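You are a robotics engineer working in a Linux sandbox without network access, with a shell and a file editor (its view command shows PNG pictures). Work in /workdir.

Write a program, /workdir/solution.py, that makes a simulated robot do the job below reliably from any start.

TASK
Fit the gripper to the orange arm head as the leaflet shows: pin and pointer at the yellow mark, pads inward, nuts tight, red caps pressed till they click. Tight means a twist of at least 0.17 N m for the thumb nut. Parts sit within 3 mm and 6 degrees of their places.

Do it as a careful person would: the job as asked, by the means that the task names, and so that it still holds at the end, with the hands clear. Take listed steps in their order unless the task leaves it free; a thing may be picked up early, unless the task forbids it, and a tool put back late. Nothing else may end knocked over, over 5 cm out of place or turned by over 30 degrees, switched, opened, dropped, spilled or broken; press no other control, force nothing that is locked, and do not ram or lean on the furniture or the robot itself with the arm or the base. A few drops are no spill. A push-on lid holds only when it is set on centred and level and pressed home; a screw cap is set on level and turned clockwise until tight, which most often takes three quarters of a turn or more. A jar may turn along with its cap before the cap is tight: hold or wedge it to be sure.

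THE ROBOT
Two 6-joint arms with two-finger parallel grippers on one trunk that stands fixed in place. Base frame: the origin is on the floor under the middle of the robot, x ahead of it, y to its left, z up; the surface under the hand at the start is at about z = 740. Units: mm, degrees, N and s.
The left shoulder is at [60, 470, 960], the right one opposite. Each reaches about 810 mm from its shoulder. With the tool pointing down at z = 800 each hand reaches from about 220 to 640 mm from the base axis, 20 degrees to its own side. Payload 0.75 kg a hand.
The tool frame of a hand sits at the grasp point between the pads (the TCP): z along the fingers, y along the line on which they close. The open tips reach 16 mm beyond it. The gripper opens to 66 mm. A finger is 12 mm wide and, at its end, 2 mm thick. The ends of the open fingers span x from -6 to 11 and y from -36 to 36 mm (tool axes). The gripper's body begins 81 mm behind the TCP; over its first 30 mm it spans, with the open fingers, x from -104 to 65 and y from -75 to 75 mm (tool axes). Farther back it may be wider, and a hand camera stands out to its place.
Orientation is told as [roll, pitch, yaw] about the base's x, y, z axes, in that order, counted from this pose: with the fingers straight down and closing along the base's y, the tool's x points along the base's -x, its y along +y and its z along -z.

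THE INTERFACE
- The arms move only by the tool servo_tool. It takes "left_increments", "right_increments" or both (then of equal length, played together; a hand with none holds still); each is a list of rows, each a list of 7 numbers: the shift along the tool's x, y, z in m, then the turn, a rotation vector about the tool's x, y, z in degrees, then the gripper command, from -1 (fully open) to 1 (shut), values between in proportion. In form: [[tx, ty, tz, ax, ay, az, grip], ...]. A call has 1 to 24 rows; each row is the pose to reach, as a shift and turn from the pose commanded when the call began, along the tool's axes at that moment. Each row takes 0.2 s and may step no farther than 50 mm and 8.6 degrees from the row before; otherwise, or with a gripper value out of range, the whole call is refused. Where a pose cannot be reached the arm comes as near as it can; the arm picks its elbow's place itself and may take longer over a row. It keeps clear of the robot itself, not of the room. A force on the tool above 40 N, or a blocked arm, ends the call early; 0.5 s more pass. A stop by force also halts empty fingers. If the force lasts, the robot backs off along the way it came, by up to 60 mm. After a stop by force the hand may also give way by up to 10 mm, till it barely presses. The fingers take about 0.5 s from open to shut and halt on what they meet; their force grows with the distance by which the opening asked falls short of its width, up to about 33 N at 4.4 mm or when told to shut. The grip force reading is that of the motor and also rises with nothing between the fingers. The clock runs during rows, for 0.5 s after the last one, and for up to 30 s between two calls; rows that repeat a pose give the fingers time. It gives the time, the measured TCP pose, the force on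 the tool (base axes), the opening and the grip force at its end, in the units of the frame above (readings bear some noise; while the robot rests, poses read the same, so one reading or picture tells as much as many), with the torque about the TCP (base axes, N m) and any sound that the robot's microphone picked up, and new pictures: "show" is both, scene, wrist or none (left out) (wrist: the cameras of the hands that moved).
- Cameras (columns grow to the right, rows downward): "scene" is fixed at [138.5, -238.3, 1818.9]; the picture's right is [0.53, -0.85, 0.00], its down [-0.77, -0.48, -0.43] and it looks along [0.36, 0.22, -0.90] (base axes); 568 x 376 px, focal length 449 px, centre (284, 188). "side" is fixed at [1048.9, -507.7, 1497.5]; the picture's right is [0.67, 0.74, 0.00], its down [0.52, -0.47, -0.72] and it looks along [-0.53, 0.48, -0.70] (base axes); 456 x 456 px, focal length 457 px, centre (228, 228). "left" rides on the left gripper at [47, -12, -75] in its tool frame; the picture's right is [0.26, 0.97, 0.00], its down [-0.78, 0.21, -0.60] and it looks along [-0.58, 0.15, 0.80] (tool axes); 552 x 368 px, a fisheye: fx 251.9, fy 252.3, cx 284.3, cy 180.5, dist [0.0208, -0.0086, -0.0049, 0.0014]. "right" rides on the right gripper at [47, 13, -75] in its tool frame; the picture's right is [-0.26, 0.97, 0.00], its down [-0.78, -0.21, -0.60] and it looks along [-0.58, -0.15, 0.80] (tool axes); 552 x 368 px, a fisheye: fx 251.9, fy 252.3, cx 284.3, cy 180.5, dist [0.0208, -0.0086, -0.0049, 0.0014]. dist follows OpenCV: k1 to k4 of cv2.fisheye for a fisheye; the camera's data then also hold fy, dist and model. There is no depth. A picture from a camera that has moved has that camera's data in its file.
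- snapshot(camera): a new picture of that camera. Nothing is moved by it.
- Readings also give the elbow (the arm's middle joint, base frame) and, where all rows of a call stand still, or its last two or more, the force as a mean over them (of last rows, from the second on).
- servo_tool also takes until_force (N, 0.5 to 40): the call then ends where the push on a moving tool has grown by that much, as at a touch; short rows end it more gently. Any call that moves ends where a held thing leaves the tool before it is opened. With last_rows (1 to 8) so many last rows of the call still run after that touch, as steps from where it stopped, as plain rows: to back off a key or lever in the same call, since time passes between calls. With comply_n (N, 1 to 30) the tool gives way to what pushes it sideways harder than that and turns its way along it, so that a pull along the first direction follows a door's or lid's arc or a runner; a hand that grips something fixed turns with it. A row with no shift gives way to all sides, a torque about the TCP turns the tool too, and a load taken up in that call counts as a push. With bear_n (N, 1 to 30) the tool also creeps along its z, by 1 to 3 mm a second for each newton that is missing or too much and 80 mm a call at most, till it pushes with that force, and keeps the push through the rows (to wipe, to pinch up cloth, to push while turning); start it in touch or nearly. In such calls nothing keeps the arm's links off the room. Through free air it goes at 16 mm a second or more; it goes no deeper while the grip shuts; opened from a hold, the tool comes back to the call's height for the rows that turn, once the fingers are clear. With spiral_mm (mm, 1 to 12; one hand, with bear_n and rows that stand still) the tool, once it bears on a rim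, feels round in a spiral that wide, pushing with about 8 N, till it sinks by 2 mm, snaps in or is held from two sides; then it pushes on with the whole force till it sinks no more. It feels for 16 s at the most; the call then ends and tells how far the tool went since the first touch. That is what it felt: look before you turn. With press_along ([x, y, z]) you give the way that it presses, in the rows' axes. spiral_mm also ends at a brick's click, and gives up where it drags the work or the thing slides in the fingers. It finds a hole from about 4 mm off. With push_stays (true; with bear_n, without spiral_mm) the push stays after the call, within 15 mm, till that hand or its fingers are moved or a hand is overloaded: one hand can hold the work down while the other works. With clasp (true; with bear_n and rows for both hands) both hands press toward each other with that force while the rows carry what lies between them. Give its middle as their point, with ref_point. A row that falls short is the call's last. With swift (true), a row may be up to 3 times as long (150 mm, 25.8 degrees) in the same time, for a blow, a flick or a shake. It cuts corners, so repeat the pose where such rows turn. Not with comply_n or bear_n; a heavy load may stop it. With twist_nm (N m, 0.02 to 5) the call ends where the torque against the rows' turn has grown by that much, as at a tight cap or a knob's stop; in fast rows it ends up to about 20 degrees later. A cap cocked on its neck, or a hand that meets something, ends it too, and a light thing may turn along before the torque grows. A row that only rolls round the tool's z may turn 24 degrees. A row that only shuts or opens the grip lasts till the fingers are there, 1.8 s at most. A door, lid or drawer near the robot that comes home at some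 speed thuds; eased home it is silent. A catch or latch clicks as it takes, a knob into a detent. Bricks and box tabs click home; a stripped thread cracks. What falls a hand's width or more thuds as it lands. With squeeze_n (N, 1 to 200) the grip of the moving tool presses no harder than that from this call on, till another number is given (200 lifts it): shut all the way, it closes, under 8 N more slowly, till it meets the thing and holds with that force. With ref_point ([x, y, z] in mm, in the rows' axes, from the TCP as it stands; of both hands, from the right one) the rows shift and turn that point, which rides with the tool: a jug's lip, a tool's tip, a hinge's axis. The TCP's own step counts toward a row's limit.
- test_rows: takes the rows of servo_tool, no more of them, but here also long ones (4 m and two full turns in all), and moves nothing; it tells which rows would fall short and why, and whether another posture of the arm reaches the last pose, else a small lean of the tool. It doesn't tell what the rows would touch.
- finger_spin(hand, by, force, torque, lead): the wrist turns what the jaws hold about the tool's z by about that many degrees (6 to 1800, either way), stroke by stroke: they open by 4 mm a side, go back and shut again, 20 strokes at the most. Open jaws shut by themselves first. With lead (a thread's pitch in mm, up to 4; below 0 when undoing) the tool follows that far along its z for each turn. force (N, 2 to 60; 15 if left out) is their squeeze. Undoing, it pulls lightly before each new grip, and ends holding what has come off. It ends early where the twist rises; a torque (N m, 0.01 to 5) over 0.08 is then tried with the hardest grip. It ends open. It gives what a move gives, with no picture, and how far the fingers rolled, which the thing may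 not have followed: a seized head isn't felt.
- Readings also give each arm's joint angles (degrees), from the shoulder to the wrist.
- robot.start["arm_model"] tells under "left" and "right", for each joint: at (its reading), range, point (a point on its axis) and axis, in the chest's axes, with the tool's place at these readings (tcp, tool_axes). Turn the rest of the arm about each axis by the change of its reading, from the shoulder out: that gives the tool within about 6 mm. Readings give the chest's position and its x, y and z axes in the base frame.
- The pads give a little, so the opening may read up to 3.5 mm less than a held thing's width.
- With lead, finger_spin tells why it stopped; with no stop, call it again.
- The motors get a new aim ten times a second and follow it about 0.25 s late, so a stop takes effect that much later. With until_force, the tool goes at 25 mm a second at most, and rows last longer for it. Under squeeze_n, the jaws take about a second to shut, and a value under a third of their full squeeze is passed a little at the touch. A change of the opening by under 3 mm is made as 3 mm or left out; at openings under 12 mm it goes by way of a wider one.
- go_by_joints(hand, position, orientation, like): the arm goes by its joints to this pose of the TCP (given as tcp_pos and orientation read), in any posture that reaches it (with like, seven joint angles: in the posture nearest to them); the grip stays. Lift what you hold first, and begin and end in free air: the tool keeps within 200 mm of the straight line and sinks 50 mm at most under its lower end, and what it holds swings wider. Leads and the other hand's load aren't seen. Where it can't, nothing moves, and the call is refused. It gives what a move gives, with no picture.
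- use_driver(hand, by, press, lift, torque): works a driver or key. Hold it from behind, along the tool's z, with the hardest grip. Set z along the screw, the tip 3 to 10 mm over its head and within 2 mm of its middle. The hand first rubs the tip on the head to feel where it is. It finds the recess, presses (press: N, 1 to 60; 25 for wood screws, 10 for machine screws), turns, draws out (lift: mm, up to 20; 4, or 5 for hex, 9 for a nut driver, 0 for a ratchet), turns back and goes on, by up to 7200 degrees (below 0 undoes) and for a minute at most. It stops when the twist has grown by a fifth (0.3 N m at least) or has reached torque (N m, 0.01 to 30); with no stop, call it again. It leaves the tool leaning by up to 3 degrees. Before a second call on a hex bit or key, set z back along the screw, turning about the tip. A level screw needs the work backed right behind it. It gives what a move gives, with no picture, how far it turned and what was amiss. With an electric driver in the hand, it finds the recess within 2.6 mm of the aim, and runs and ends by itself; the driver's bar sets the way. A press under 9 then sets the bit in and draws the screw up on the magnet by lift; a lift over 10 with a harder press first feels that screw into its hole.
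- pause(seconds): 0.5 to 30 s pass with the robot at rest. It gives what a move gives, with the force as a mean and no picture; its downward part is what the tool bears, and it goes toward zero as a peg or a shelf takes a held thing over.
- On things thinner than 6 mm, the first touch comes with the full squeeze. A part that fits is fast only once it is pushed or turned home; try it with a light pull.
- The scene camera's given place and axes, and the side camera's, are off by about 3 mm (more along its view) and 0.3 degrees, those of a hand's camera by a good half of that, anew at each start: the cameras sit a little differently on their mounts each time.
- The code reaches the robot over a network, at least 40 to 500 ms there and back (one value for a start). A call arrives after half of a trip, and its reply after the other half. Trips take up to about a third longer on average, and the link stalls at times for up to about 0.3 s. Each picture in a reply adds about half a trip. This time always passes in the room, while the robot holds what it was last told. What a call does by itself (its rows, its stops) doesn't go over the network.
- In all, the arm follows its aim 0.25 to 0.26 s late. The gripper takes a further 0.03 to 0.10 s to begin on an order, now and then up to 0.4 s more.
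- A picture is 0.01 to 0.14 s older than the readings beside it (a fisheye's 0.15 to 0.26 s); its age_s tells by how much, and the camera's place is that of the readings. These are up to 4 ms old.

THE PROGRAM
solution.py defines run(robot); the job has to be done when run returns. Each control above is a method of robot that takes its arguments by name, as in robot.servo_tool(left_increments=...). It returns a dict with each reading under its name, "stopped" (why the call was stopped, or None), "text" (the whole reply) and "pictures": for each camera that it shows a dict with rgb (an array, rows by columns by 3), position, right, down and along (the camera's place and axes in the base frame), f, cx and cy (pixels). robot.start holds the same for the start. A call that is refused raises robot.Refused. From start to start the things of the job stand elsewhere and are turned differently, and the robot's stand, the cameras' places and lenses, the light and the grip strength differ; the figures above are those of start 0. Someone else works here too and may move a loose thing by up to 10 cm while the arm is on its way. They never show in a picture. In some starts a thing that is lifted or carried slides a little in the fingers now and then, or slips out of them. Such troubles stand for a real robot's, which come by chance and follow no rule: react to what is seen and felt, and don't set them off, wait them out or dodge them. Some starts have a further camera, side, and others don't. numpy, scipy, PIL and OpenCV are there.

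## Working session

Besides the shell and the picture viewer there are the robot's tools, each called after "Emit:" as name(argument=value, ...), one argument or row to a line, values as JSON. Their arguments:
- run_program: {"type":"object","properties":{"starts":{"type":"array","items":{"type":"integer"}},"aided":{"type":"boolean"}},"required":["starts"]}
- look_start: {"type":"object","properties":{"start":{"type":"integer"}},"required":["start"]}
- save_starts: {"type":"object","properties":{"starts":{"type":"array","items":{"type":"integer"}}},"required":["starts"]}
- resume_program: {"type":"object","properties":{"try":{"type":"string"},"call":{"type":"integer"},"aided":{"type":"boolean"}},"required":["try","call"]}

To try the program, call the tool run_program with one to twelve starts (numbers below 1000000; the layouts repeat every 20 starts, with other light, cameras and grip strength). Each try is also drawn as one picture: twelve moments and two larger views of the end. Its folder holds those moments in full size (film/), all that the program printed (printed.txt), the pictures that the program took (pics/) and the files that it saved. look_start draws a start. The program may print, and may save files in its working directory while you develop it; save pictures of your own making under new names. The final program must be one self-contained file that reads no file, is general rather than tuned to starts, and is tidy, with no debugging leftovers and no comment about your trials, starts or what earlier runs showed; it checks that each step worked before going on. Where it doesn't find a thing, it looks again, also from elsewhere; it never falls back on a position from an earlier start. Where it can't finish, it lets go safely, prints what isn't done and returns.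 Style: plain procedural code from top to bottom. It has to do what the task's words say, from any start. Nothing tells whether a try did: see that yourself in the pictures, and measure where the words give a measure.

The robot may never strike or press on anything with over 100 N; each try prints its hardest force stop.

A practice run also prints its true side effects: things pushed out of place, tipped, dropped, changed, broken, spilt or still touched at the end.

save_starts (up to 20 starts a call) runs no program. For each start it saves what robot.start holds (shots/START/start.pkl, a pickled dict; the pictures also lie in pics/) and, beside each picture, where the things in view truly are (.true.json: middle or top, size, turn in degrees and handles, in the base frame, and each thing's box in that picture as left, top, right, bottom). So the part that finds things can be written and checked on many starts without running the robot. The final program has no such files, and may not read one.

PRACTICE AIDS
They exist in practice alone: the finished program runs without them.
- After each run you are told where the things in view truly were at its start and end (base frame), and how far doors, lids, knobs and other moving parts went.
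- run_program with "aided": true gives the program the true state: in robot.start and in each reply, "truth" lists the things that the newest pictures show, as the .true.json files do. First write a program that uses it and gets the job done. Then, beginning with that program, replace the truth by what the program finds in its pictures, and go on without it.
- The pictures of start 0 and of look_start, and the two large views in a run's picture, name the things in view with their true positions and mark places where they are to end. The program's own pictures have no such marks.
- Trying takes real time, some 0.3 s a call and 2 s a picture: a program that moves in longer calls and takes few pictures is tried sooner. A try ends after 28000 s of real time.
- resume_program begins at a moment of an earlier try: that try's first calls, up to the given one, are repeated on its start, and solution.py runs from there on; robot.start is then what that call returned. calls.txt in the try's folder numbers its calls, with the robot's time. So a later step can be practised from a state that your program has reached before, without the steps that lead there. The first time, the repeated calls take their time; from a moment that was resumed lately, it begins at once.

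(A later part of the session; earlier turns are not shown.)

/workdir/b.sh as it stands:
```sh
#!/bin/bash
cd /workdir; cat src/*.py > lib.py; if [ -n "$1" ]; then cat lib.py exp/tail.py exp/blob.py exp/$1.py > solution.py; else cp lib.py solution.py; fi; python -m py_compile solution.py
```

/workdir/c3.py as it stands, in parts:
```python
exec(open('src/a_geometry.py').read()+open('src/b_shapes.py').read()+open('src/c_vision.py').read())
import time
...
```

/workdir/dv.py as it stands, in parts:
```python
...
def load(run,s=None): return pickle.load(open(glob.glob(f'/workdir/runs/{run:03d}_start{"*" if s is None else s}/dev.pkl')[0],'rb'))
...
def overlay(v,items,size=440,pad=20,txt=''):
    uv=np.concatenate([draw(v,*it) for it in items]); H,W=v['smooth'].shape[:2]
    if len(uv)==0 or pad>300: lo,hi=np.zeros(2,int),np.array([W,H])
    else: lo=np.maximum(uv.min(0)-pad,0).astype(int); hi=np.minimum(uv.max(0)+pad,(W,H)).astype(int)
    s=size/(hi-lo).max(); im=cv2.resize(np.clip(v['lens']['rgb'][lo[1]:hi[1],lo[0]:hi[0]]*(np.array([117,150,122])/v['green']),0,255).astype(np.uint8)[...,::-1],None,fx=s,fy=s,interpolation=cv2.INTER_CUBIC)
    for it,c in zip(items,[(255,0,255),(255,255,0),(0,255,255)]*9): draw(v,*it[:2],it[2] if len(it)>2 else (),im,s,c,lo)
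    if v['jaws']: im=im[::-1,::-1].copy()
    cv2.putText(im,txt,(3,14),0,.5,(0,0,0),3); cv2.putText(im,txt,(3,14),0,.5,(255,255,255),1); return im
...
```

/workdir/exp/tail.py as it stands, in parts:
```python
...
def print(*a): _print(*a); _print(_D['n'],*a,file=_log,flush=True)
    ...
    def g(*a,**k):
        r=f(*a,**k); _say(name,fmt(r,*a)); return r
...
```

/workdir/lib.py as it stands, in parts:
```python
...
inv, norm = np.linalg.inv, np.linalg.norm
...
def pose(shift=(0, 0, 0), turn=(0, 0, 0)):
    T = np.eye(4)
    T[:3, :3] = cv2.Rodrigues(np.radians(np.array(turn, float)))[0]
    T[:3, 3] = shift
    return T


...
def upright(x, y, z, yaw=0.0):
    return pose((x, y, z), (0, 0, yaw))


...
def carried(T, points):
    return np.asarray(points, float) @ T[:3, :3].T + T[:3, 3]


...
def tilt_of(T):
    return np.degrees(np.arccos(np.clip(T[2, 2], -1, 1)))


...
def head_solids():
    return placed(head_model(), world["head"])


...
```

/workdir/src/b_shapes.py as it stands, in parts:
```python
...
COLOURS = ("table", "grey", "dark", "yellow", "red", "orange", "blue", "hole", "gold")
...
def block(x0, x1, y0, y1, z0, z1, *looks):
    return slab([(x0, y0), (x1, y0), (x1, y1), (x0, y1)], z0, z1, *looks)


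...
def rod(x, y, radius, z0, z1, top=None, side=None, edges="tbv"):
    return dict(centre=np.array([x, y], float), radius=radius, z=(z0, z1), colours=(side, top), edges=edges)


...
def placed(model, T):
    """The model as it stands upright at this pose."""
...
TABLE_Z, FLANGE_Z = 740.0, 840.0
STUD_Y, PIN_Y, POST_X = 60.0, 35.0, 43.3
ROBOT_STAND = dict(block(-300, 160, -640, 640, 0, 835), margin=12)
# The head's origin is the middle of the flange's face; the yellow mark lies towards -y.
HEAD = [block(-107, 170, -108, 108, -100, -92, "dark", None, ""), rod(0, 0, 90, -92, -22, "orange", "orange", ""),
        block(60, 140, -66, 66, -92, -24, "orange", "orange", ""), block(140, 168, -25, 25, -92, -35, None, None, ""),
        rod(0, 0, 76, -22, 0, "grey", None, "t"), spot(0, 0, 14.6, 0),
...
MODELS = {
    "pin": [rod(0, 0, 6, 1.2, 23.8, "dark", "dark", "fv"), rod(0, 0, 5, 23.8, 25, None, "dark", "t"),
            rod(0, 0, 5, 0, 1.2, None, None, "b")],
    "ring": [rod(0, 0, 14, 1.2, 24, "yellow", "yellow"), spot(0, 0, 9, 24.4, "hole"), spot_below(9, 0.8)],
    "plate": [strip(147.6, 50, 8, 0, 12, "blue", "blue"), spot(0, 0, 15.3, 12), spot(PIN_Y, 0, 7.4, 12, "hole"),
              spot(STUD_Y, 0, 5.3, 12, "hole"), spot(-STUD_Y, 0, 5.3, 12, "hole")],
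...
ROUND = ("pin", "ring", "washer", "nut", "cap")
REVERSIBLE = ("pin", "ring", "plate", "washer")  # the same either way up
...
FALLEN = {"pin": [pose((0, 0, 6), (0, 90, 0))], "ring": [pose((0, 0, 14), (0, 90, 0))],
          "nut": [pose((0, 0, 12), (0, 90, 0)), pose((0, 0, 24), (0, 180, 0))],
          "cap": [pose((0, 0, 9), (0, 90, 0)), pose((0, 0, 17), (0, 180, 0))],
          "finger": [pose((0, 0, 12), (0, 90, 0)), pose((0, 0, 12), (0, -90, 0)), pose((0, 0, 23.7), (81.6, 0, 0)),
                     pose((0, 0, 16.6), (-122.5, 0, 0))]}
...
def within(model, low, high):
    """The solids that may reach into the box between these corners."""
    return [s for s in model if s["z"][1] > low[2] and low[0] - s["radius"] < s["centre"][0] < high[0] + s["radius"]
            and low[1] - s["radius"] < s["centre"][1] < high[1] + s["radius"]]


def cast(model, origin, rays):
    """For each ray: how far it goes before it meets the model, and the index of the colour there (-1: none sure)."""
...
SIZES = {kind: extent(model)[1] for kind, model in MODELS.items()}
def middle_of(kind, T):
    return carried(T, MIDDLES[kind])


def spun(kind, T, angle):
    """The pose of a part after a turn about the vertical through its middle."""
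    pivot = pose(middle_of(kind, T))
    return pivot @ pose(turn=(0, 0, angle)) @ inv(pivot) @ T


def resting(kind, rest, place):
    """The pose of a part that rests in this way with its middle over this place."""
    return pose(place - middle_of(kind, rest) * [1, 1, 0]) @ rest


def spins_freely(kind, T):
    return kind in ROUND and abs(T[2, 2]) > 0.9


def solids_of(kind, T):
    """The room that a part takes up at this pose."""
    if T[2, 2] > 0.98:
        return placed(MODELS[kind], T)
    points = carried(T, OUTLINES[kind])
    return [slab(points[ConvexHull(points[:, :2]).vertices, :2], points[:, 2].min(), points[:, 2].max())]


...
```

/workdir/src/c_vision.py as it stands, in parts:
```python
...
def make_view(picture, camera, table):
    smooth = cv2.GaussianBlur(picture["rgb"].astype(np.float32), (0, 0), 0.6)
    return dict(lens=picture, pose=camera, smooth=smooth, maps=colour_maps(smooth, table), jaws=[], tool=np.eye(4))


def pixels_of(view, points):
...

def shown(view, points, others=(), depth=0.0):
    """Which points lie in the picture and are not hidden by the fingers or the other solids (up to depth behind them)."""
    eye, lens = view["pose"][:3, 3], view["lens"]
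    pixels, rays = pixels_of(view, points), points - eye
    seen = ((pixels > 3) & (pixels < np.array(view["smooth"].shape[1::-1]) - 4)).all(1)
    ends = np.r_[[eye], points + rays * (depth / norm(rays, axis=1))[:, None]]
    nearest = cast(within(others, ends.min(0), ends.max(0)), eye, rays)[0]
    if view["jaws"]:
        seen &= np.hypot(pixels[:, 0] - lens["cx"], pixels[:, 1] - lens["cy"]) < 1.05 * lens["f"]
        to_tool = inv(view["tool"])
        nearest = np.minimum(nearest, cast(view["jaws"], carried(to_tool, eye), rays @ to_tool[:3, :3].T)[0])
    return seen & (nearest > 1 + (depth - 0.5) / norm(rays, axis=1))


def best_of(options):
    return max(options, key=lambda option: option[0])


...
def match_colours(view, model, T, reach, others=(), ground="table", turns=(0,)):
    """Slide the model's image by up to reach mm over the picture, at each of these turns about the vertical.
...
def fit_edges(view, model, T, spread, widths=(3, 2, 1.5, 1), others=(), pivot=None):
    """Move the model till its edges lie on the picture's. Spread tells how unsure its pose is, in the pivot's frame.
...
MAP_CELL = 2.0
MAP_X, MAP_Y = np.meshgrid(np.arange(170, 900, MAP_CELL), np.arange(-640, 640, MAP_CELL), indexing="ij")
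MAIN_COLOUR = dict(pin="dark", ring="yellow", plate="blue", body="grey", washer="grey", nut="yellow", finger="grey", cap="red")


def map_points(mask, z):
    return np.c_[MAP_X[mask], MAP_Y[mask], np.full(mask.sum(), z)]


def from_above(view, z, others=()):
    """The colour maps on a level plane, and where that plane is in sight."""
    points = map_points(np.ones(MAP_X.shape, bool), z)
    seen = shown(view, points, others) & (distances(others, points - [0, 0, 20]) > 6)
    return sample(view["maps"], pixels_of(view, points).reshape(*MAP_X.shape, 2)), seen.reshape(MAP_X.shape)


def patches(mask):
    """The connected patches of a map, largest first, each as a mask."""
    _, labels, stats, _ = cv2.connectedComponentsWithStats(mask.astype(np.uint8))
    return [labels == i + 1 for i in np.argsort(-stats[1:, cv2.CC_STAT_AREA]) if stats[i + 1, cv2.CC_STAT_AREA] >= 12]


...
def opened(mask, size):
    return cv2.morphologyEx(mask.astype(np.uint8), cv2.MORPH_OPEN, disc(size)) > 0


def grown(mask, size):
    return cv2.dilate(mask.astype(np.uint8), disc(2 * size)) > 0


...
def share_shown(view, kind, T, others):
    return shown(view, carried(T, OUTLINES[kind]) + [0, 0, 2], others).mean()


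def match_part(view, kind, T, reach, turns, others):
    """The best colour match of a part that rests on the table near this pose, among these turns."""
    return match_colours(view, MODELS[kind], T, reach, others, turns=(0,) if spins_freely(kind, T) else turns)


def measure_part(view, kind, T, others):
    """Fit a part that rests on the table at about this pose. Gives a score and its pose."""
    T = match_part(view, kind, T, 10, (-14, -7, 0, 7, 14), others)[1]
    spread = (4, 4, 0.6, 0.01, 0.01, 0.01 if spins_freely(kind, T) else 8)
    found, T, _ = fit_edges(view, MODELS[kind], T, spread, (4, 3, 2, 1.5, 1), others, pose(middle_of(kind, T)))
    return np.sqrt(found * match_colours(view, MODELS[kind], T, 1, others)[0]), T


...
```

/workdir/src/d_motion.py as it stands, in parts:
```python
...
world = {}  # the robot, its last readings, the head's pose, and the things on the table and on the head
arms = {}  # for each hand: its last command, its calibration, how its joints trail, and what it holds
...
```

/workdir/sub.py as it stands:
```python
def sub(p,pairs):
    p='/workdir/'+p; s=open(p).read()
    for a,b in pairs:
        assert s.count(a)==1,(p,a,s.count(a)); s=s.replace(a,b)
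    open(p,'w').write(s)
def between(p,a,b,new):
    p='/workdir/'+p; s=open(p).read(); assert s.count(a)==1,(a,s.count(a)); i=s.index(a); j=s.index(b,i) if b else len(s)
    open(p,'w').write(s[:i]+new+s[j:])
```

```bash
cd /workdir && python - <<'EOF'
from sub import *
sub('src/b_shapes.py',[('''block(-107, 170, -108, 108, -100, -92, "dark", None, ""), rod(0, 0, 90, -92, -22, "orange", "orange", ""),
        block(60, 140, -66, 66, -92, -24, "orange", "orange", ""), block(140, 168, -25, 25, -92, -35, None, None, ""),''',
'''block(-107, 170, -108, 108, -100, -90, "dark", None, ""), rod(0, 0, 90, -90, -22, "orange", "orange", ""),
        block(60, 140, -66, 66, -90, -24, "orange", "orange", ""), block(140, 168, -25, 25, -90, -35, None, None, ""),'''),
('''STUD_Y, PIN_Y''','''GROUNDS = dict(table=TABLE_Z, dark=750.0, orange=816.0, grey=FLANGE_Z, blue=852.0)  # where a part may rest, by colour
STUD_Y, PIN_Y''')])
between('src/c_vision.py','def shown','def best_of','''def shown(view, points, others=(), depth=0.0):
    """Which points lie in the picture and are not hidden by the fingers or the other solids (up to depth behind them)."""
    eye, lens, pixels = view["pose"][:3, 3], view["lens"], pixels_of(view, points)
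    seen = ((pixels > 3) & (pixels < np.array(view["smooth"].shape[1::-1]) - 4)).all(1)
    if view["jaws"]:
        seen &= np.hypot(pixels[:, 0] - lens["cx"], pixels[:, 1] - lens["cy"]) < 1.05 * lens["f"]
    rays, to_tool = points[seen] - eye, inv(view["tool"])
    rays *= 1 + (depth - 0.5) / norm(rays, axis=1)[:, None]
    ends = np.r_[[eye], eye + rays]
    seen[seen] = ((cast(within(others, ends.min(0), ends.max(0)), eye, rays)[0] > 1)
                  & (cast(view["jaws"], carried(to_tool, eye), rays @ to_tool[:3, :3].T)[0] > 1))
    return seen


''')
between('src/c_vision.py','def match_part',None,'''def measure_part(view, kind, T, others, ground="table"):
    """Fit a part that rests on this ground at about this pose. Gives a score and its pose."""
    model, free = MODELS[kind], spins_freely(kind, T)
    T = match_colours(view, model, T, 10, others, ground, (0,) if free else (-14, -7, 0, 7, 14))[1]
    spread = (4, 4, 0.6, 0.01, 0.01, 0.01 if free else 8)
    found, T, _ = fit_edges(view, model, T, spread, (4, 3, 2, 1.5, 1), others, pose(middle_of(kind, T)))
    return np.sqrt(found * match_colours(view, model, T, 1, others, ground)[0]), T


def may_be(kind, patch, maps):
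    """Whether a patch on the map shows enough of this part's colour."""
    return maps[patch, COLOURS.index(MAIN_COLOUR[kind])].sum() * MAP_CELL ** 2 > 0.08 * SIZES[kind] ** 2


def explain_patch(view, patch, maps, kinds, others):
    """The upright part that explains most of a patch, as (score, kind, pose, the cells that it covers), or None."""
    cells, eye, options = map_points(patch, TABLE_Z + 6), view["pose"][:3, 3], []
    (x, y), radius = cv2.minEnclosingCircle(np.float32(cells[:, :2]))
    for kind in [kind for kind in kinds if may_be(kind, patch, maps) and radius > 0.3 * SIZES[kind]]:
        reach = min(max(radius - SIZES[kind], 0), 80) + 0.6 * SIZES[kind] + 4
        score, T = match_colours(view, MODELS[kind], upright(x, y, TABLE_Z), reach, others,
                                 turns=(0,) if kind in ROUND else range(0, 360, 20))
        if score > 0.5:
            score, T = best_of(measure_part(view, kind, spun(kind, T, turn), others) for turn in LOOK_ALIKE.get(kind, (0,)))
            covered = patch.copy()
            covered[patch] = np.isfinite(cast(placed(MODELS[kind], T), eye, cells - eye)[0])
            if score > 0.62 and covered.sum() * MAP_CELL ** 2 > 0.3 * SIZES[kind] ** 2:
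                options.append((score, kind, T, covered))
    return max(options, key=lambda option: option[0] * option[3].sum() ** 0.12, default=None)


def sighting(view, kind, T, score, others, ground="table"):
    """A loose part as this view shows it. It is the surer the nearer it is and the more of it shows."""
    sure = score * (0.5 + 0.5 * share_shown(view, kind, T, others)) * (1 - norm(T[:3, 3] - view["pose"][:3, 3]) / 2500)
    return dict(kind=kind, pose=T, ground=ground, sure=sure, fresh=True)


def find_parts(view, kinds, others, area):
    """The parts of these kinds that stand upright on this area of the table in a hand camera's view."""
    maps, seen = from_above(view, TABLE_Z + 6, others)
    parts, waiting = [], patches(opened((maps[..., 0] < 0.5) & seen & area, 5))
    while waiting:
        patch = waiting.pop()
        best = explain_patch(view, patch, maps, kinds, others)
        if best:
            score, kind, T, covered = best
            parts.append(sighting(view, kind, T, score, others))
            waiting += patches(opened(patch & ~grown(covered, 7), 7))
    return parts


def tell_rest(views, kind, place, others, ground):
    """How a part that has fallen rests at about this place, judged from all these views. Gives a score and its pose."""
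    rests = [resting(kind, rest, (*place[:2], GROUNDS[ground])) for rest in [np.eye(4)] + FALLEN.get(kind, [])]
    options = [(0.0, spun(kind, T, turn)) for T in rests for turn in ((0,) if spins_freely(kind, T) else range(0, 360, 30))]
    for view in views:
        fits = [(score, *measure_part(view, kind, T, others, ground)) for score, T in options]
        options = sorted(((before + score, T) for before, score, T in fits), key=lambda option: -option[0])[:14]
    return options[0][0] / len(views), options[0][1]


def find_fallen(view, kind, solids, area):
    """Parts of this kind that rest in any way, on this area of the table or on the head, beside the known solids."""
    eye, parts = view["pose"][:3, 3], []
    for ground, level in GROUNDS.items():
        bare = area.copy() if ground == "table" else np.hypot(MAP_X - solids[1]["centre"][0], MAP_Y - solids[1]["centre"][1]) < 200
        rays = map_points(bare, level) - eye
        depth, colour = cast(solids, eye, rays)
        bare[bare] = depth > 1 if ground == "table" else (colour == COLOURS.index(ground)) & (abs(depth - 1) * -rays[:, 2] < 3)
        maps, seen = from_above(view, level)
        for patch in patches(opened(~grown(~bare, 3) & seen & (maps[..., COLOURS.index(ground)] < 0.5), 5)):
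            cells = map_points(patch, level)
            if may_be(kind, patch, maps) and np.ptp(cells, axis=0).max() < 3.5 * SIZES[kind]:
                place = cells.mean(0) + (eye - cells.mean(0)) * min(0.5 * SIZES[kind], 14) / (eye[2] - level)
                score, T = tell_rest([view], kind, place, solids, ground)
                if score > 0.6:
                    parts.append(sighting(view, kind, T, score, solids, ground))
    return parts


''')
sub('src/c_vision.py',[('''finger="grey", cap="red")
''','''finger="grey", cap="red")
LOOK_ALIKE = dict(plate=(0, 180), body=(0, 180), finger=(0, 45, -45, 90, -90, 180))  # turns that are easily mixed up
''')])
EOF
./b.sh; cat > q3.py <<'EOF'
from dv import *
import multiprocessing as mp
rows=pickle.load(open('drops.pkl','rb'))
def gv(v):
    w=make_view(v['lens'],v['pose'],v['green']); w.update(v); return w
def tilt_ok(k,T,t):
    a=tilt_of(T); b=t['tilt']
    if k in REVERSIBLE: a,b=min(a,180-a),min(b,180-b)
    return abs(a-b)<6
def job(n):
    d=rows[n]; t=d['truth']; k=d['kind']; c=np.array(t['centre'])
    w,a=pickle.loads(d['views'][0]['state']); world.update(w); arms.update(a); world['walls']=d['walls']; out=[]
    solids=head_solids()+[dict(s,margin=3) for p in world['loose'] for s in solids_of(p['kind'],p['pose'])]
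    vs=[gv(v) for v in d['views'] if v['cam']!='scene']; t0=time.time(); g=None
    for v in vs[1:]:
        e=v['pose'][:3,3]; area=(d['walls'][0][1]>6)&(d['table']>4)&(np.hypot(MAP_X-e[0],MAP_Y-e[1])<400)
        al=find_fallen(v,k,solids,area); ps=sorted([p for p in al if norm(middle_of(p['kind'],p['pose'])[:2]-c[:2])<22],key=lambda p:-p['sure'])
        vis=share_shown(v,'cap',upright(*c[:2],c[2]-6),solids); g=ps[0] if ps else g
        out.append('%3d v%.1f '%(norm(e-c),vis)+('%s %.2f t%3d%s'%(ps[0]['ground'][:3],ps[0]['sure'],tilt_of(ps[0]['pose']),' ' if tilt_ok(k,ps[0]['pose'],t) else '!') if ps else '      -       ')+'+%d'%(len(al)-len(ps)))
    if g:
        s,T=tell_rest(vs[:0:-1],k,middle_of(k,g['pose']),solids,g['ground']); out.append('%.2f t%3d%s y%4d (%4d) %s'%(s,tilt_of(T),' ' if tilt_ok(k,T,t) else '!',np.degrees(np.arctan2(T[1,2],T[0,2])),t['yaw'],(middle_of(k,T)-c).round(0)))
    return '%3d %s %-6s t%3d z%d | '%(n,d['start'],k,t['tilt'],c[2])+' | '.join(out)+' %.0fs'%(time.time()-t0)
if __name__=='__main__':
    ns=[n for n,d in enumerate(rows) if d['kind']!='body' and (d['truth']['tilt']>5 or d['truth']['foot_top_z'][0]>742 or n%5==0)]
    if sys.argv[1:]: ns=[n for n in ns if rows[n]['kind'] in sys.argv[1:]]
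    ns.sort(key=lambda n:(rows[n]['kind'],rows[n]['truth']['tilt']))
    with mp.Pool(2) as p:
        for l in p.imap(job,ns): print(l,flush=True)
EOF
export OMP_NUM_THREADS=1 OPENBLAS_NUM_THREADS=1; time python q3.py
```

```text
 65 106 cap    t  0 z748 | 399 v1.0 tab 0.61 t 89!+0 | 437 v1.0 tab 0.60 t 89!+0 | 186 v1.0 tab 0.75 t  0 +0 | 0.73 t  0  y-142 ( -93) [ 2. -2.  1.] 7s
 77 107 cap    t  0 z848 | 255 v1.0       -       +1 | 246 v1.0       -       +0 | 185 v1.0       -       +1 7s
 87 108 cap    t  0 z848 | 257 v1.0       -       +1 | 280 v1.0       -       +1 | 186 v1.0       -       +0 6s
 35 103 cap    t 90 z749 | 238 v1.0 tab 0.66 t 90 +0 | 257 v1.0 tab 0.70 t 90 +0 | 184 v1.0 tab 0.68 t 89 +0 | 0.73 t 89  y  16 ( 102) [-1. -4. -0.] 5s
 49 104 cap    t 90 z749 | 256 v1.0 tab 0.68 t 89 +0 | 257 v1.0 tab 0.68 t 89 +1 | 188 v1.0 tab 0.74 t 89 +0 | 0.74 t 89  y -18 (  74) [-4. -6. -0.] 5s
 56 105 cap    t 90 z749 | 305 v0.0       -       +0 | 363 v1.0 tab 0.61 t 90 +0 | 186 v1.0 tab 0.66 t 89 +0 | 0.48 t 89  y  11 ( 104) [ 5. 17. -0.] 6s
 94 109 cap    t 90 z749 | 257 v1.0 tab 0.77 t 89 +0 | 266 v1.0 tab 0.75 t 89 +0 | 185 v1.0 tab 0.83 t 89 +0 | 0.86 t 89  y-169 ( -83) [ 6.  3. -0.] 5s
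 97 109 cap    t134 z750 | 307 v0.7 tab 0.67 t 90!+1 | 299 v0.0       -       +0 | 184 v1.0       -       +1 | 0.46 t 89! y 107 (-139) [ 5.  4. -1.] 8s
 24 102 cap    t180 z748 | 319 v1.0 tab 0.68 t179 +0 | 315 v1.0 tab 0.71 t  0!+0 | 188 v1.0 tab 0.78 t179 +0 | 0.79 t  0! y   3 ( 102) [2. 0. 1.] 7s
 46 104 cap    t180 z748 | 243 v1.0 tab 0.75 t179 +0 | 238 v1.0 tab 0.75 t  0!+0 | 186 v1.0 tab 0.80 t179 +0 | 0.82 t179  y   1 ( -86) [-1. -8.  0.] 6s
113 114 cap    t180 z748 | 254 v1.0 tab 0.73 t179 +0 | 274 v1.0 tab 0.73 t179 +0 | 188 v1.0 tab 0.76 t179 +1 | 0.82 t179  y  77 ( -16) [-2. -1.  0.] 7s
  5 100 finger t  0 z767 | 245 v1.0 tab 0.78 t  0 +0 | 242 v1.0 tab 0.83 t  0 +1 | 203 v1.0 tab 0.78 t  0 +0 | 0.89 t  0  y -42 (-151) [-2. -3.  0.] 32s
 55 105 finger t  0 z767 | 240 v1.0 tab 0.81 t  0 +0 | 240 v1.0 tab 0.74 t  0 +0 | 201 v1.0 tab 0.82 t  0 +0 | 0.88 t  0  y-176 ( 135) [-4.  4. -0.] 24s
115 114 finger t  0 z767 | 258 v1.0 tab 0.61 t 81!+2 | 252 v1.0 tab 0.78 t  0 +2 | 205 v1.0 tab 0.56 t 81!+1 | 0.89 t  0  y-149 ( 123) [-2. -0. -0.] 38s
 45 104 finger t 81 z760 | 264 v1.0 tab 0.70 t 81 +0 | 289 v1.0 tab 0.73 t 81 +0 | 206 v1.0 tab 0.75 t 81 +0 | 0.81 t 81  y  79 ( 170) [-2. -7. -0.] 28s
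 93 109 finger t 81 z760 | 246 v1.0 tab 0.76 t 81 +0 | 231 v1.0 tab 0.74 t 81 +0 | 204 v1.0 tab 0.80 t 81 +0 | 0.84 t 81  y 122 (-148) [ 4.  3. -0.] 21s
 96 109 finger t 81 z760 | 269 v1.0 tab 0.71 t 81 +0 | 284 v1.0 tab 0.78 t 81 +1 | 201 v1.0 tab 0.77 t 81 +0 | 0.83 t 81  y  57 ( 147) [ 4.  3. -0.] 21s
  2 100 finger t 90 z752 | 255 v1.0 tab 0.75 t 90 +0 | 248 v1.0 tab 0.76 t 89 +0 | 202 v1.0 tab 0.77 t 90 +0 | 0.84 t 90  y-136 ( -93) [-2. -4. -0.] 22s
 12 101 finger t 90 z752 | 210 v1.0 tab 0.72 t 89 +0 | 222 v1.0 tab 0.75 t 89 +1 | 204 v1.0 tab 0.55 t 90 +0 | 0.82 t 89  y 133 ( 176) [-1. -2. -1.] 26s
 15 101 finger t 90 z752 | 234 v1.0 tab 0.67 t 90 +0 | 245 v1.0 tab 0.72 t 90 +1 | 207 v1.0 tab 0.77 t 90 +1 | 0.82 t 90  y-174 ( -80) [-3. -3. -1.] 37s
 26 102 finger t 90 z752 | 260 v1.0 tab 0.79 t 90 +1 | 271 v1.0 tab 0.64 t 89 +0 | 204 v1.0 tab 0.78 t 89 +0 | 0.82 t 90  y 139 ( -86) [-0. -0. -0.] 37s
 34 103 finger t 90 z752 | 257 v1.0 tab 0.70 t 90 +0 | 263 v0.8 tab 0.74 t 90 +0 | 200 v1.0 tab 0.77 t 90 +0 | 0.84 t 90  y 158 ( -65) [ 0. -5. -0.] 20s
 67 106 finger t 90 z752 | 213 v1.0 tab 0.77 t 90 +0 | 242 v1.0 tab 0.77 t 90 +0 | 200 v1.0 tab 0.75 t 90 +0 | 0.84 t 90  y-108 ( -91) [ 2. -1. -0.] 19s
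106 111 finger t 90 z752 | 263 v1.0 tab 0.75 t 90 +0 | 228 v1.0 tab 0.74 t 89 +1 | 200 v1.0 tab 0.75 t 89 +0 | 0.86 t 89  y -76 (  38) [-2. -6. -1.] 31s
 76 107 finger t122 z749 | 347 v0.4 tab 0.53 t122 +0 | 327 v0.0       -       +1 | 201 v1.0 tab 0.84 t122 +1 | 0.66 t122  y -60 (-149) [-0.  2. -1.] 31s
 25 102 nut    t  0 z752 | 249 v1.0 tab 0.85 t  0 +0 | 267 v1.0 tab 0.83 t  0 +0 | 191 v1.0 tab 0.86 t  0 +0 | 0.94 t  0  y 121 ( -91) [-1.  0. -0.] 7s
 75 107 nut    t  0 z752 | 251 v1.0 tab 0.86 t  0 +1 | 250 v1.0 tab 0.85 t  0 +1 | 191 v1.0 tab 0.85 t  0 +0 | 0.94 t  0  y 151 (-178) [1. 2. 0.] 5s
 85 108 nut    t  0 z752 | 260 v1.0 tab 0.85 t  0 +1 | 254 v1.0 tab 0.85 t  0 +1 | 189 v1.0 tab 0.84 t  0 +1 | 0.94 t  0  y 161 ( -36) [-3.  2. -0.] 7s
 95 109 nut    t  0 z752 | 256 v1.0 tab 0.81 t  0 +0 | 254 v1.0 tab 0.84 t  0 +0 | 195 v1.0 tab 0.81 t  0 +0 | 0.91 t  0  y 129 ( -93) [ 3.  2. -0.] 5s
 11 101 nut    t 90 z752 | 252 v1.0 tab 0.63 t  0!+1 | 253 v1.0 tab 0.63 t 90 +0 | 196 v1.0 tab 0.63 t179!+0 | 0.68 t  0! y  38 ( 122) [-7. -5.  0.] 6s
 14 101 nut    t 90 z762 | 240 v1.0 tab 0.57 t 90 +2 | 245 v1.0 tab 0.56 t 89 +0 | 196 v1.0       -       +2 | 0.58 t 89  y  95 ( -92) [  4.  -8. -10.] 9s
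 63 106 nut    t 90 z752 | 243 v1.0 tab 0.85 t 90 +0 | 266 v1.0 tab 0.80 t 89 +0 | 189 v1.0 tab 0.61 t 90 +0 | 0.83 t 89  y -91 ( 180) [ 2. -2.  0.] 6s
102 111 nut    t 90 z752 | 231 v1.0 tab 0.76 t179!+0 | 249 v1.0 tab 0.64 t 89 +0 | 192 v1.0 tab 0.69 t179!+0 | 0.74 t179! y  64 (-146) [-1. -5. -0.] 6s
 22 102 nut    t180 z752 | 522 v0.0       -       +0 | 562 v0.9       -       +0 | 191 v1.0       -       +0 4s
 33 103 nut    t180 z752 | 278 v1.0 tab 0.80 t179 +1 | 278 v1.0 tab 0.81 t179 +1 | 188 v1.0 tab 0.84 t179 +0 | 0.90 t179  y  59 (  49) [ 2. -4. -0.] 7s
 36 103 nut    t180 z752 | 252 v1.0 tab 0.83 t  0!+1 | 242 v1.0 tab 0.86 t179 +2 | 188 v1.0 tab 0.79 t179 +1 | 0.89 t179  y  34 (  74) [-1. -2.  0.] 8s
 44 104 nut    t180 z752 | 274 v1.0 tab 0.82 t179 +0 | 269 v1.0 tab 0.84 t179 +0 | 191 v1.0 tab 0.83 t179 +0 | 0.92 t179  y  29 (  64) [-0. -8. -0.] 5s
 47 104 nut    t180 z752 | 295 v1.0 tab 0.81 t179 +1 | 263 v1.0 tab 0.84 t179 +0 | 190 v1.0 tab 0.86 t179 +1 | 0.93 t179  y  17 ( -52) [-1. -9. -0.] 5s
 83 108 nut    t180 z752 | 255 v1.0 tab 0.86 t179 +0 | 257 v1.0 tab 0.81 t179 +0 | 190 v1.0 tab 0.79 t179 +0 | 0.90 t179  y  99 (-171) [-2.  3. -0.] 5s
105 111 nut    t180 z752 | 250 v1.0 tab 0.79 t179 +0 | 244 v1.0 tab 0.86 t179 +2 | 187 v1.0 tab 0.83 t179 +0 | 0.90 t179  y  32 (  52) [-1. -4. -0.] 7s
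111 114 nut    t180 z752 | 213 v1.0 tab 0.87 t179 +0 | 230 v1.0 tab 0.86 t179 +0 | 187 v1.0 tab 0.88 t179 +0 | 0.95 t179  y -60 ( -46) [-1.  2. -0.] 6s
 81 108 pin    t  0 z852 | 252 v1.0       -       +0 | 267 v1.0       -       +0 | 189 v1.0       -       +0 5s
 20 102 pin    t 37 z839 | 265 v0.5       -       +0 | 254 v0.5       -       +1 | 186 v0.5       -       +0 4s
 42 104 pin    t 89 z846 | 248 v1.0       -       +0 | 244 v1.0       -       +0 | 184 v1.0       -       +0 4s
  9 101 pin    t 90 z746 | 262 v1.0 tab 0.80 t 90 +0 | 264 v1.0 tab 0.83 t 89 +0 | 187 v1.0 tab 0.85 t 90 +0 | 0.91 t 89  y -51 (  39) [-3. -1. -0.] 5s
 31 103 pin    t 90 z746 | 285 v0.0       -       +0 | 237 v0.0       -       +0 | 186 v1.0 tab 0.82 t 90 +0 | 0.29 t 89  y-136 ( -19) [33. -4. -0.] 5s
 53 105 pin    t 90 z746 | 263 v1.0 tab 0.83 t 89 +0 | 273 v1.0 tab 0.76 t 89 +0 | 186 v1.0 tab 0.87 t 90 +0 | 0.90 t 90  y-171 (  99) [-3.  3. -0.] 6s
 61 106 pin    t 90 z846 | 240 v1.0       -       +0 | 237 v1.0       -       +0 | 188 v1.0       -       +0 7s
 71 107 pin    t 90 z746 | 264 v1.0 tab 0.76 t 89 +0 | 270 v1.0 tab 0.77 t 89 +0 | 189 v1.0 tab 0.81 t 89 +0 | 0.89 t 89  y  12 ( 103) [-3.  1. -0.] 7s
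 91 109 pin    t 90 z746 | 270 v1.0 tab 0.81 t 90 +0 | 273 v1.0 tab 0.77 t 89 +0 | 191 v1.0 tab 0.83 t 89 +0 | 0.90 t 90  y-124 ( 146) [ 2.  2. -0.] 6s
110 114 pin    t 90 z746 | 258 v1.0 tab 0.82 t 89 +0 | 252 v1.0 tab 0.78 t 89 +0 | 185 v1.0 tab 0.85 t 90 +0 | 0.90 t 90  y 133 (-136) [-1. -0. -0.] 7s
  0 100 pin    t180 z752 | 260 v0.9       -       +0 | 256 v0.9       -       +0 | 189 v0.9       -       +0 4s
 40 103 plate  t  0 z746 | 265 v1.0 tab 0.83 t  0 +0 | 260 v1.0 tab 0.83 t  0 +0 | 234 v1.0 tab 0.84 t  0 +0 | 0.94 t  0  y 158 (  99) [ 4. -4.  1.] 9s
 60 105 plate  t  0 z746 | 260 v1.0 tab 0.85 t  0 +0 | 251 v1.0 tab 0.83 t  0 +0 | 230 v1.0 tab 0.81 t  0 +0 | 0.94 t  0  y 179 ( -86) [-3.  3.  0.] 7s
109 111 plate  t  6 z794 | 214 v0.9       -       +0 | 222 v0.9       -       +0 | 230 v0.9       -       +0 4s
 69 106 plate  t180 z746 | 342 v0.0       -       +0 | 378 v1.0 tab 0.73 t  0 +0 | 233 v1.0 tab 0.72 t  0 +0 | 0.57 t  0  y-160 ( 150) [17.  9.  0.] 6s
 10 101 ring   t  0 z752 | 256 v1.0 tab 0.71 t  0 +0 | 256 v1.0 tab 0.78 t  0 +0 | 194 v1.0 tab 0.71 t  0 +0 | 0.82 t  0  y  63 ( -65) [-2. -2.  0.] 7s
 92 109 ring   t  0 z764 | 245 v1.0 tab 0.56 t  0 +0 | 243 v1.0       -       +0 | 193 v1.0 tab 0.59 t  0 +0 | 0.63 t  0  y 164 ( 143) [  3.   3. -11.] 6s
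101 111 ring   t  0 z852 | 252 v1.0       -       +0 | 246 v1.0       -       +0 | 189 v1.0       -       +0 6s
  1 100 ring   t 90 z754 | 255 v1.0 tab 0.79 t 89 +0 | 244 v1.0 tab 0.76 t 89 +0 | 192 v1.0 tab 0.78 t 90 +0 | 0.86 t 89  y-153 ( -64) [-0. -2.  0.] 6s
 21 102 ring   t 90 z754 | 229 v0.0       -       +0 | 274 v1.0 tab 0.74 t 90 +0 | 191 v1.0 tab 0.74 t 89 +0 | 0.55 t 89  y -82 (  24) [16.  3. -0.] 7s
 54 105 ring   t 90 z754 | 251 v1.0 tab 0.81 t 89 +0 | 254 v1.0 tab 0.78 t 89 +0 | 190 v1.0 tab 0.77 t 89 +0 | 0.88 t 90  y  94 (-176) [-3.  3. -0.] 6s
 62 106 ring   t 90 z754 | 243 v1.0 tab 0.77 t 89 +0 | 239 v1.0 tab 0.76 t 89 +0 | 190 v1.0 tab 0.75 t 90 +0 | 0.83 t 89  y-167 ( 102) [ 2. -3. -0.] 6s
 82 108 ring   t 90 z754 | 253 v1.0 tab 0.86 t 90 +0 | 251 v1.0 tab 0.81 t 90 +0 | 191 v1.0 tab 0.86 t 90 +0 | 0.93 t 90  y  69 ( 160) [-3.  3. -0.] 6s
 50 104 washer t  0 z844 | 259 v1.0       -       +0 | 263 v1.0       -       +0 | 189 v1.0       -       +0 4s
117 114 washer t  0 z754 | 262 v1.0 tab 0.64 t  0 +0 | 251 v1.0       -       +0 | 190 v1.0       -       +0 | 0.32 t  0  y 118 (-153) [  2. -13.  -9.] 4s
real	5m52.408s
user	10m47.802s
sys	0m29.340s
```

```bash
cd /workdir && python - <<'EOF'
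from sub import *
sub('src/c_vision.py',[('''    model, free = MODELS[kind], spins_freely(kind, T)
''','''    model, free = MODELS[kind], spins_freely(kind, T)
    others = [s for s in others if s["z"][1] > GROUNDS[ground] + 3]
''')])
EOF
./b.sh; export OMP_NUM_THREADS=1 OPENBLAS_NUM_THREADS=1; cat > q4.py <<'EOF'
from q3 import *
ims=[]
for n in map(int,sys.argv[1:]):
    d=rows[n]; t=d['truth']; k=d['kind']; c=np.array(t['centre'])
    w,a=pickle.loads(d['views'][0]['state']); world.update(w); arms.update(a); head=head_solids()
    g=min(GROUNDS,key=lambda g:abs(GROUNDS[g]-(c[2]-{'pin':6 if t['tilt']>45 else 12.5,'cap':9}.get(k,12))))
    for v in [gv(v) for v in d['views'] if v['cam']!='scene'][1:]:
        rests=[np.eye(4)]+FALLEN.get(k,[]); rest=min(rests,key=lambda r:abs(tilt_of(r)-t['tilt']))
        s,T=best_of(measure_part(v,k,spun(k,resting(k,rest,(c[0],c[1],GROUNDS[g])),a),head,g) for a in range(0,360,30))
        col=match_colours(v,MODELS[k],T,1,[s for s in head if s['z'][1]>GROUNDS[g]+3],g)[0]
        ims.append(overlay(v,[(MODELS[k],T)],240,12,'%d %s e%.2f c%.2f'%(n,g,s*s/max(col,1e-3),col)))
ims=[cv2.copyMakeBorder(im,0,240-im.shape[0],0,240-im.shape[1],0) for im in ims]; ims+=[ims[0]*0]*(-len(ims)%6)
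cv2.imwrite('view/a.png',np.vstack([np.hstack(ims[i:i+6]) for i in range(0,len(ims),6)]))
EOF
python q4.py 11 102 14 63 42 61 77 24 35 101
```

```text
(no output)
```

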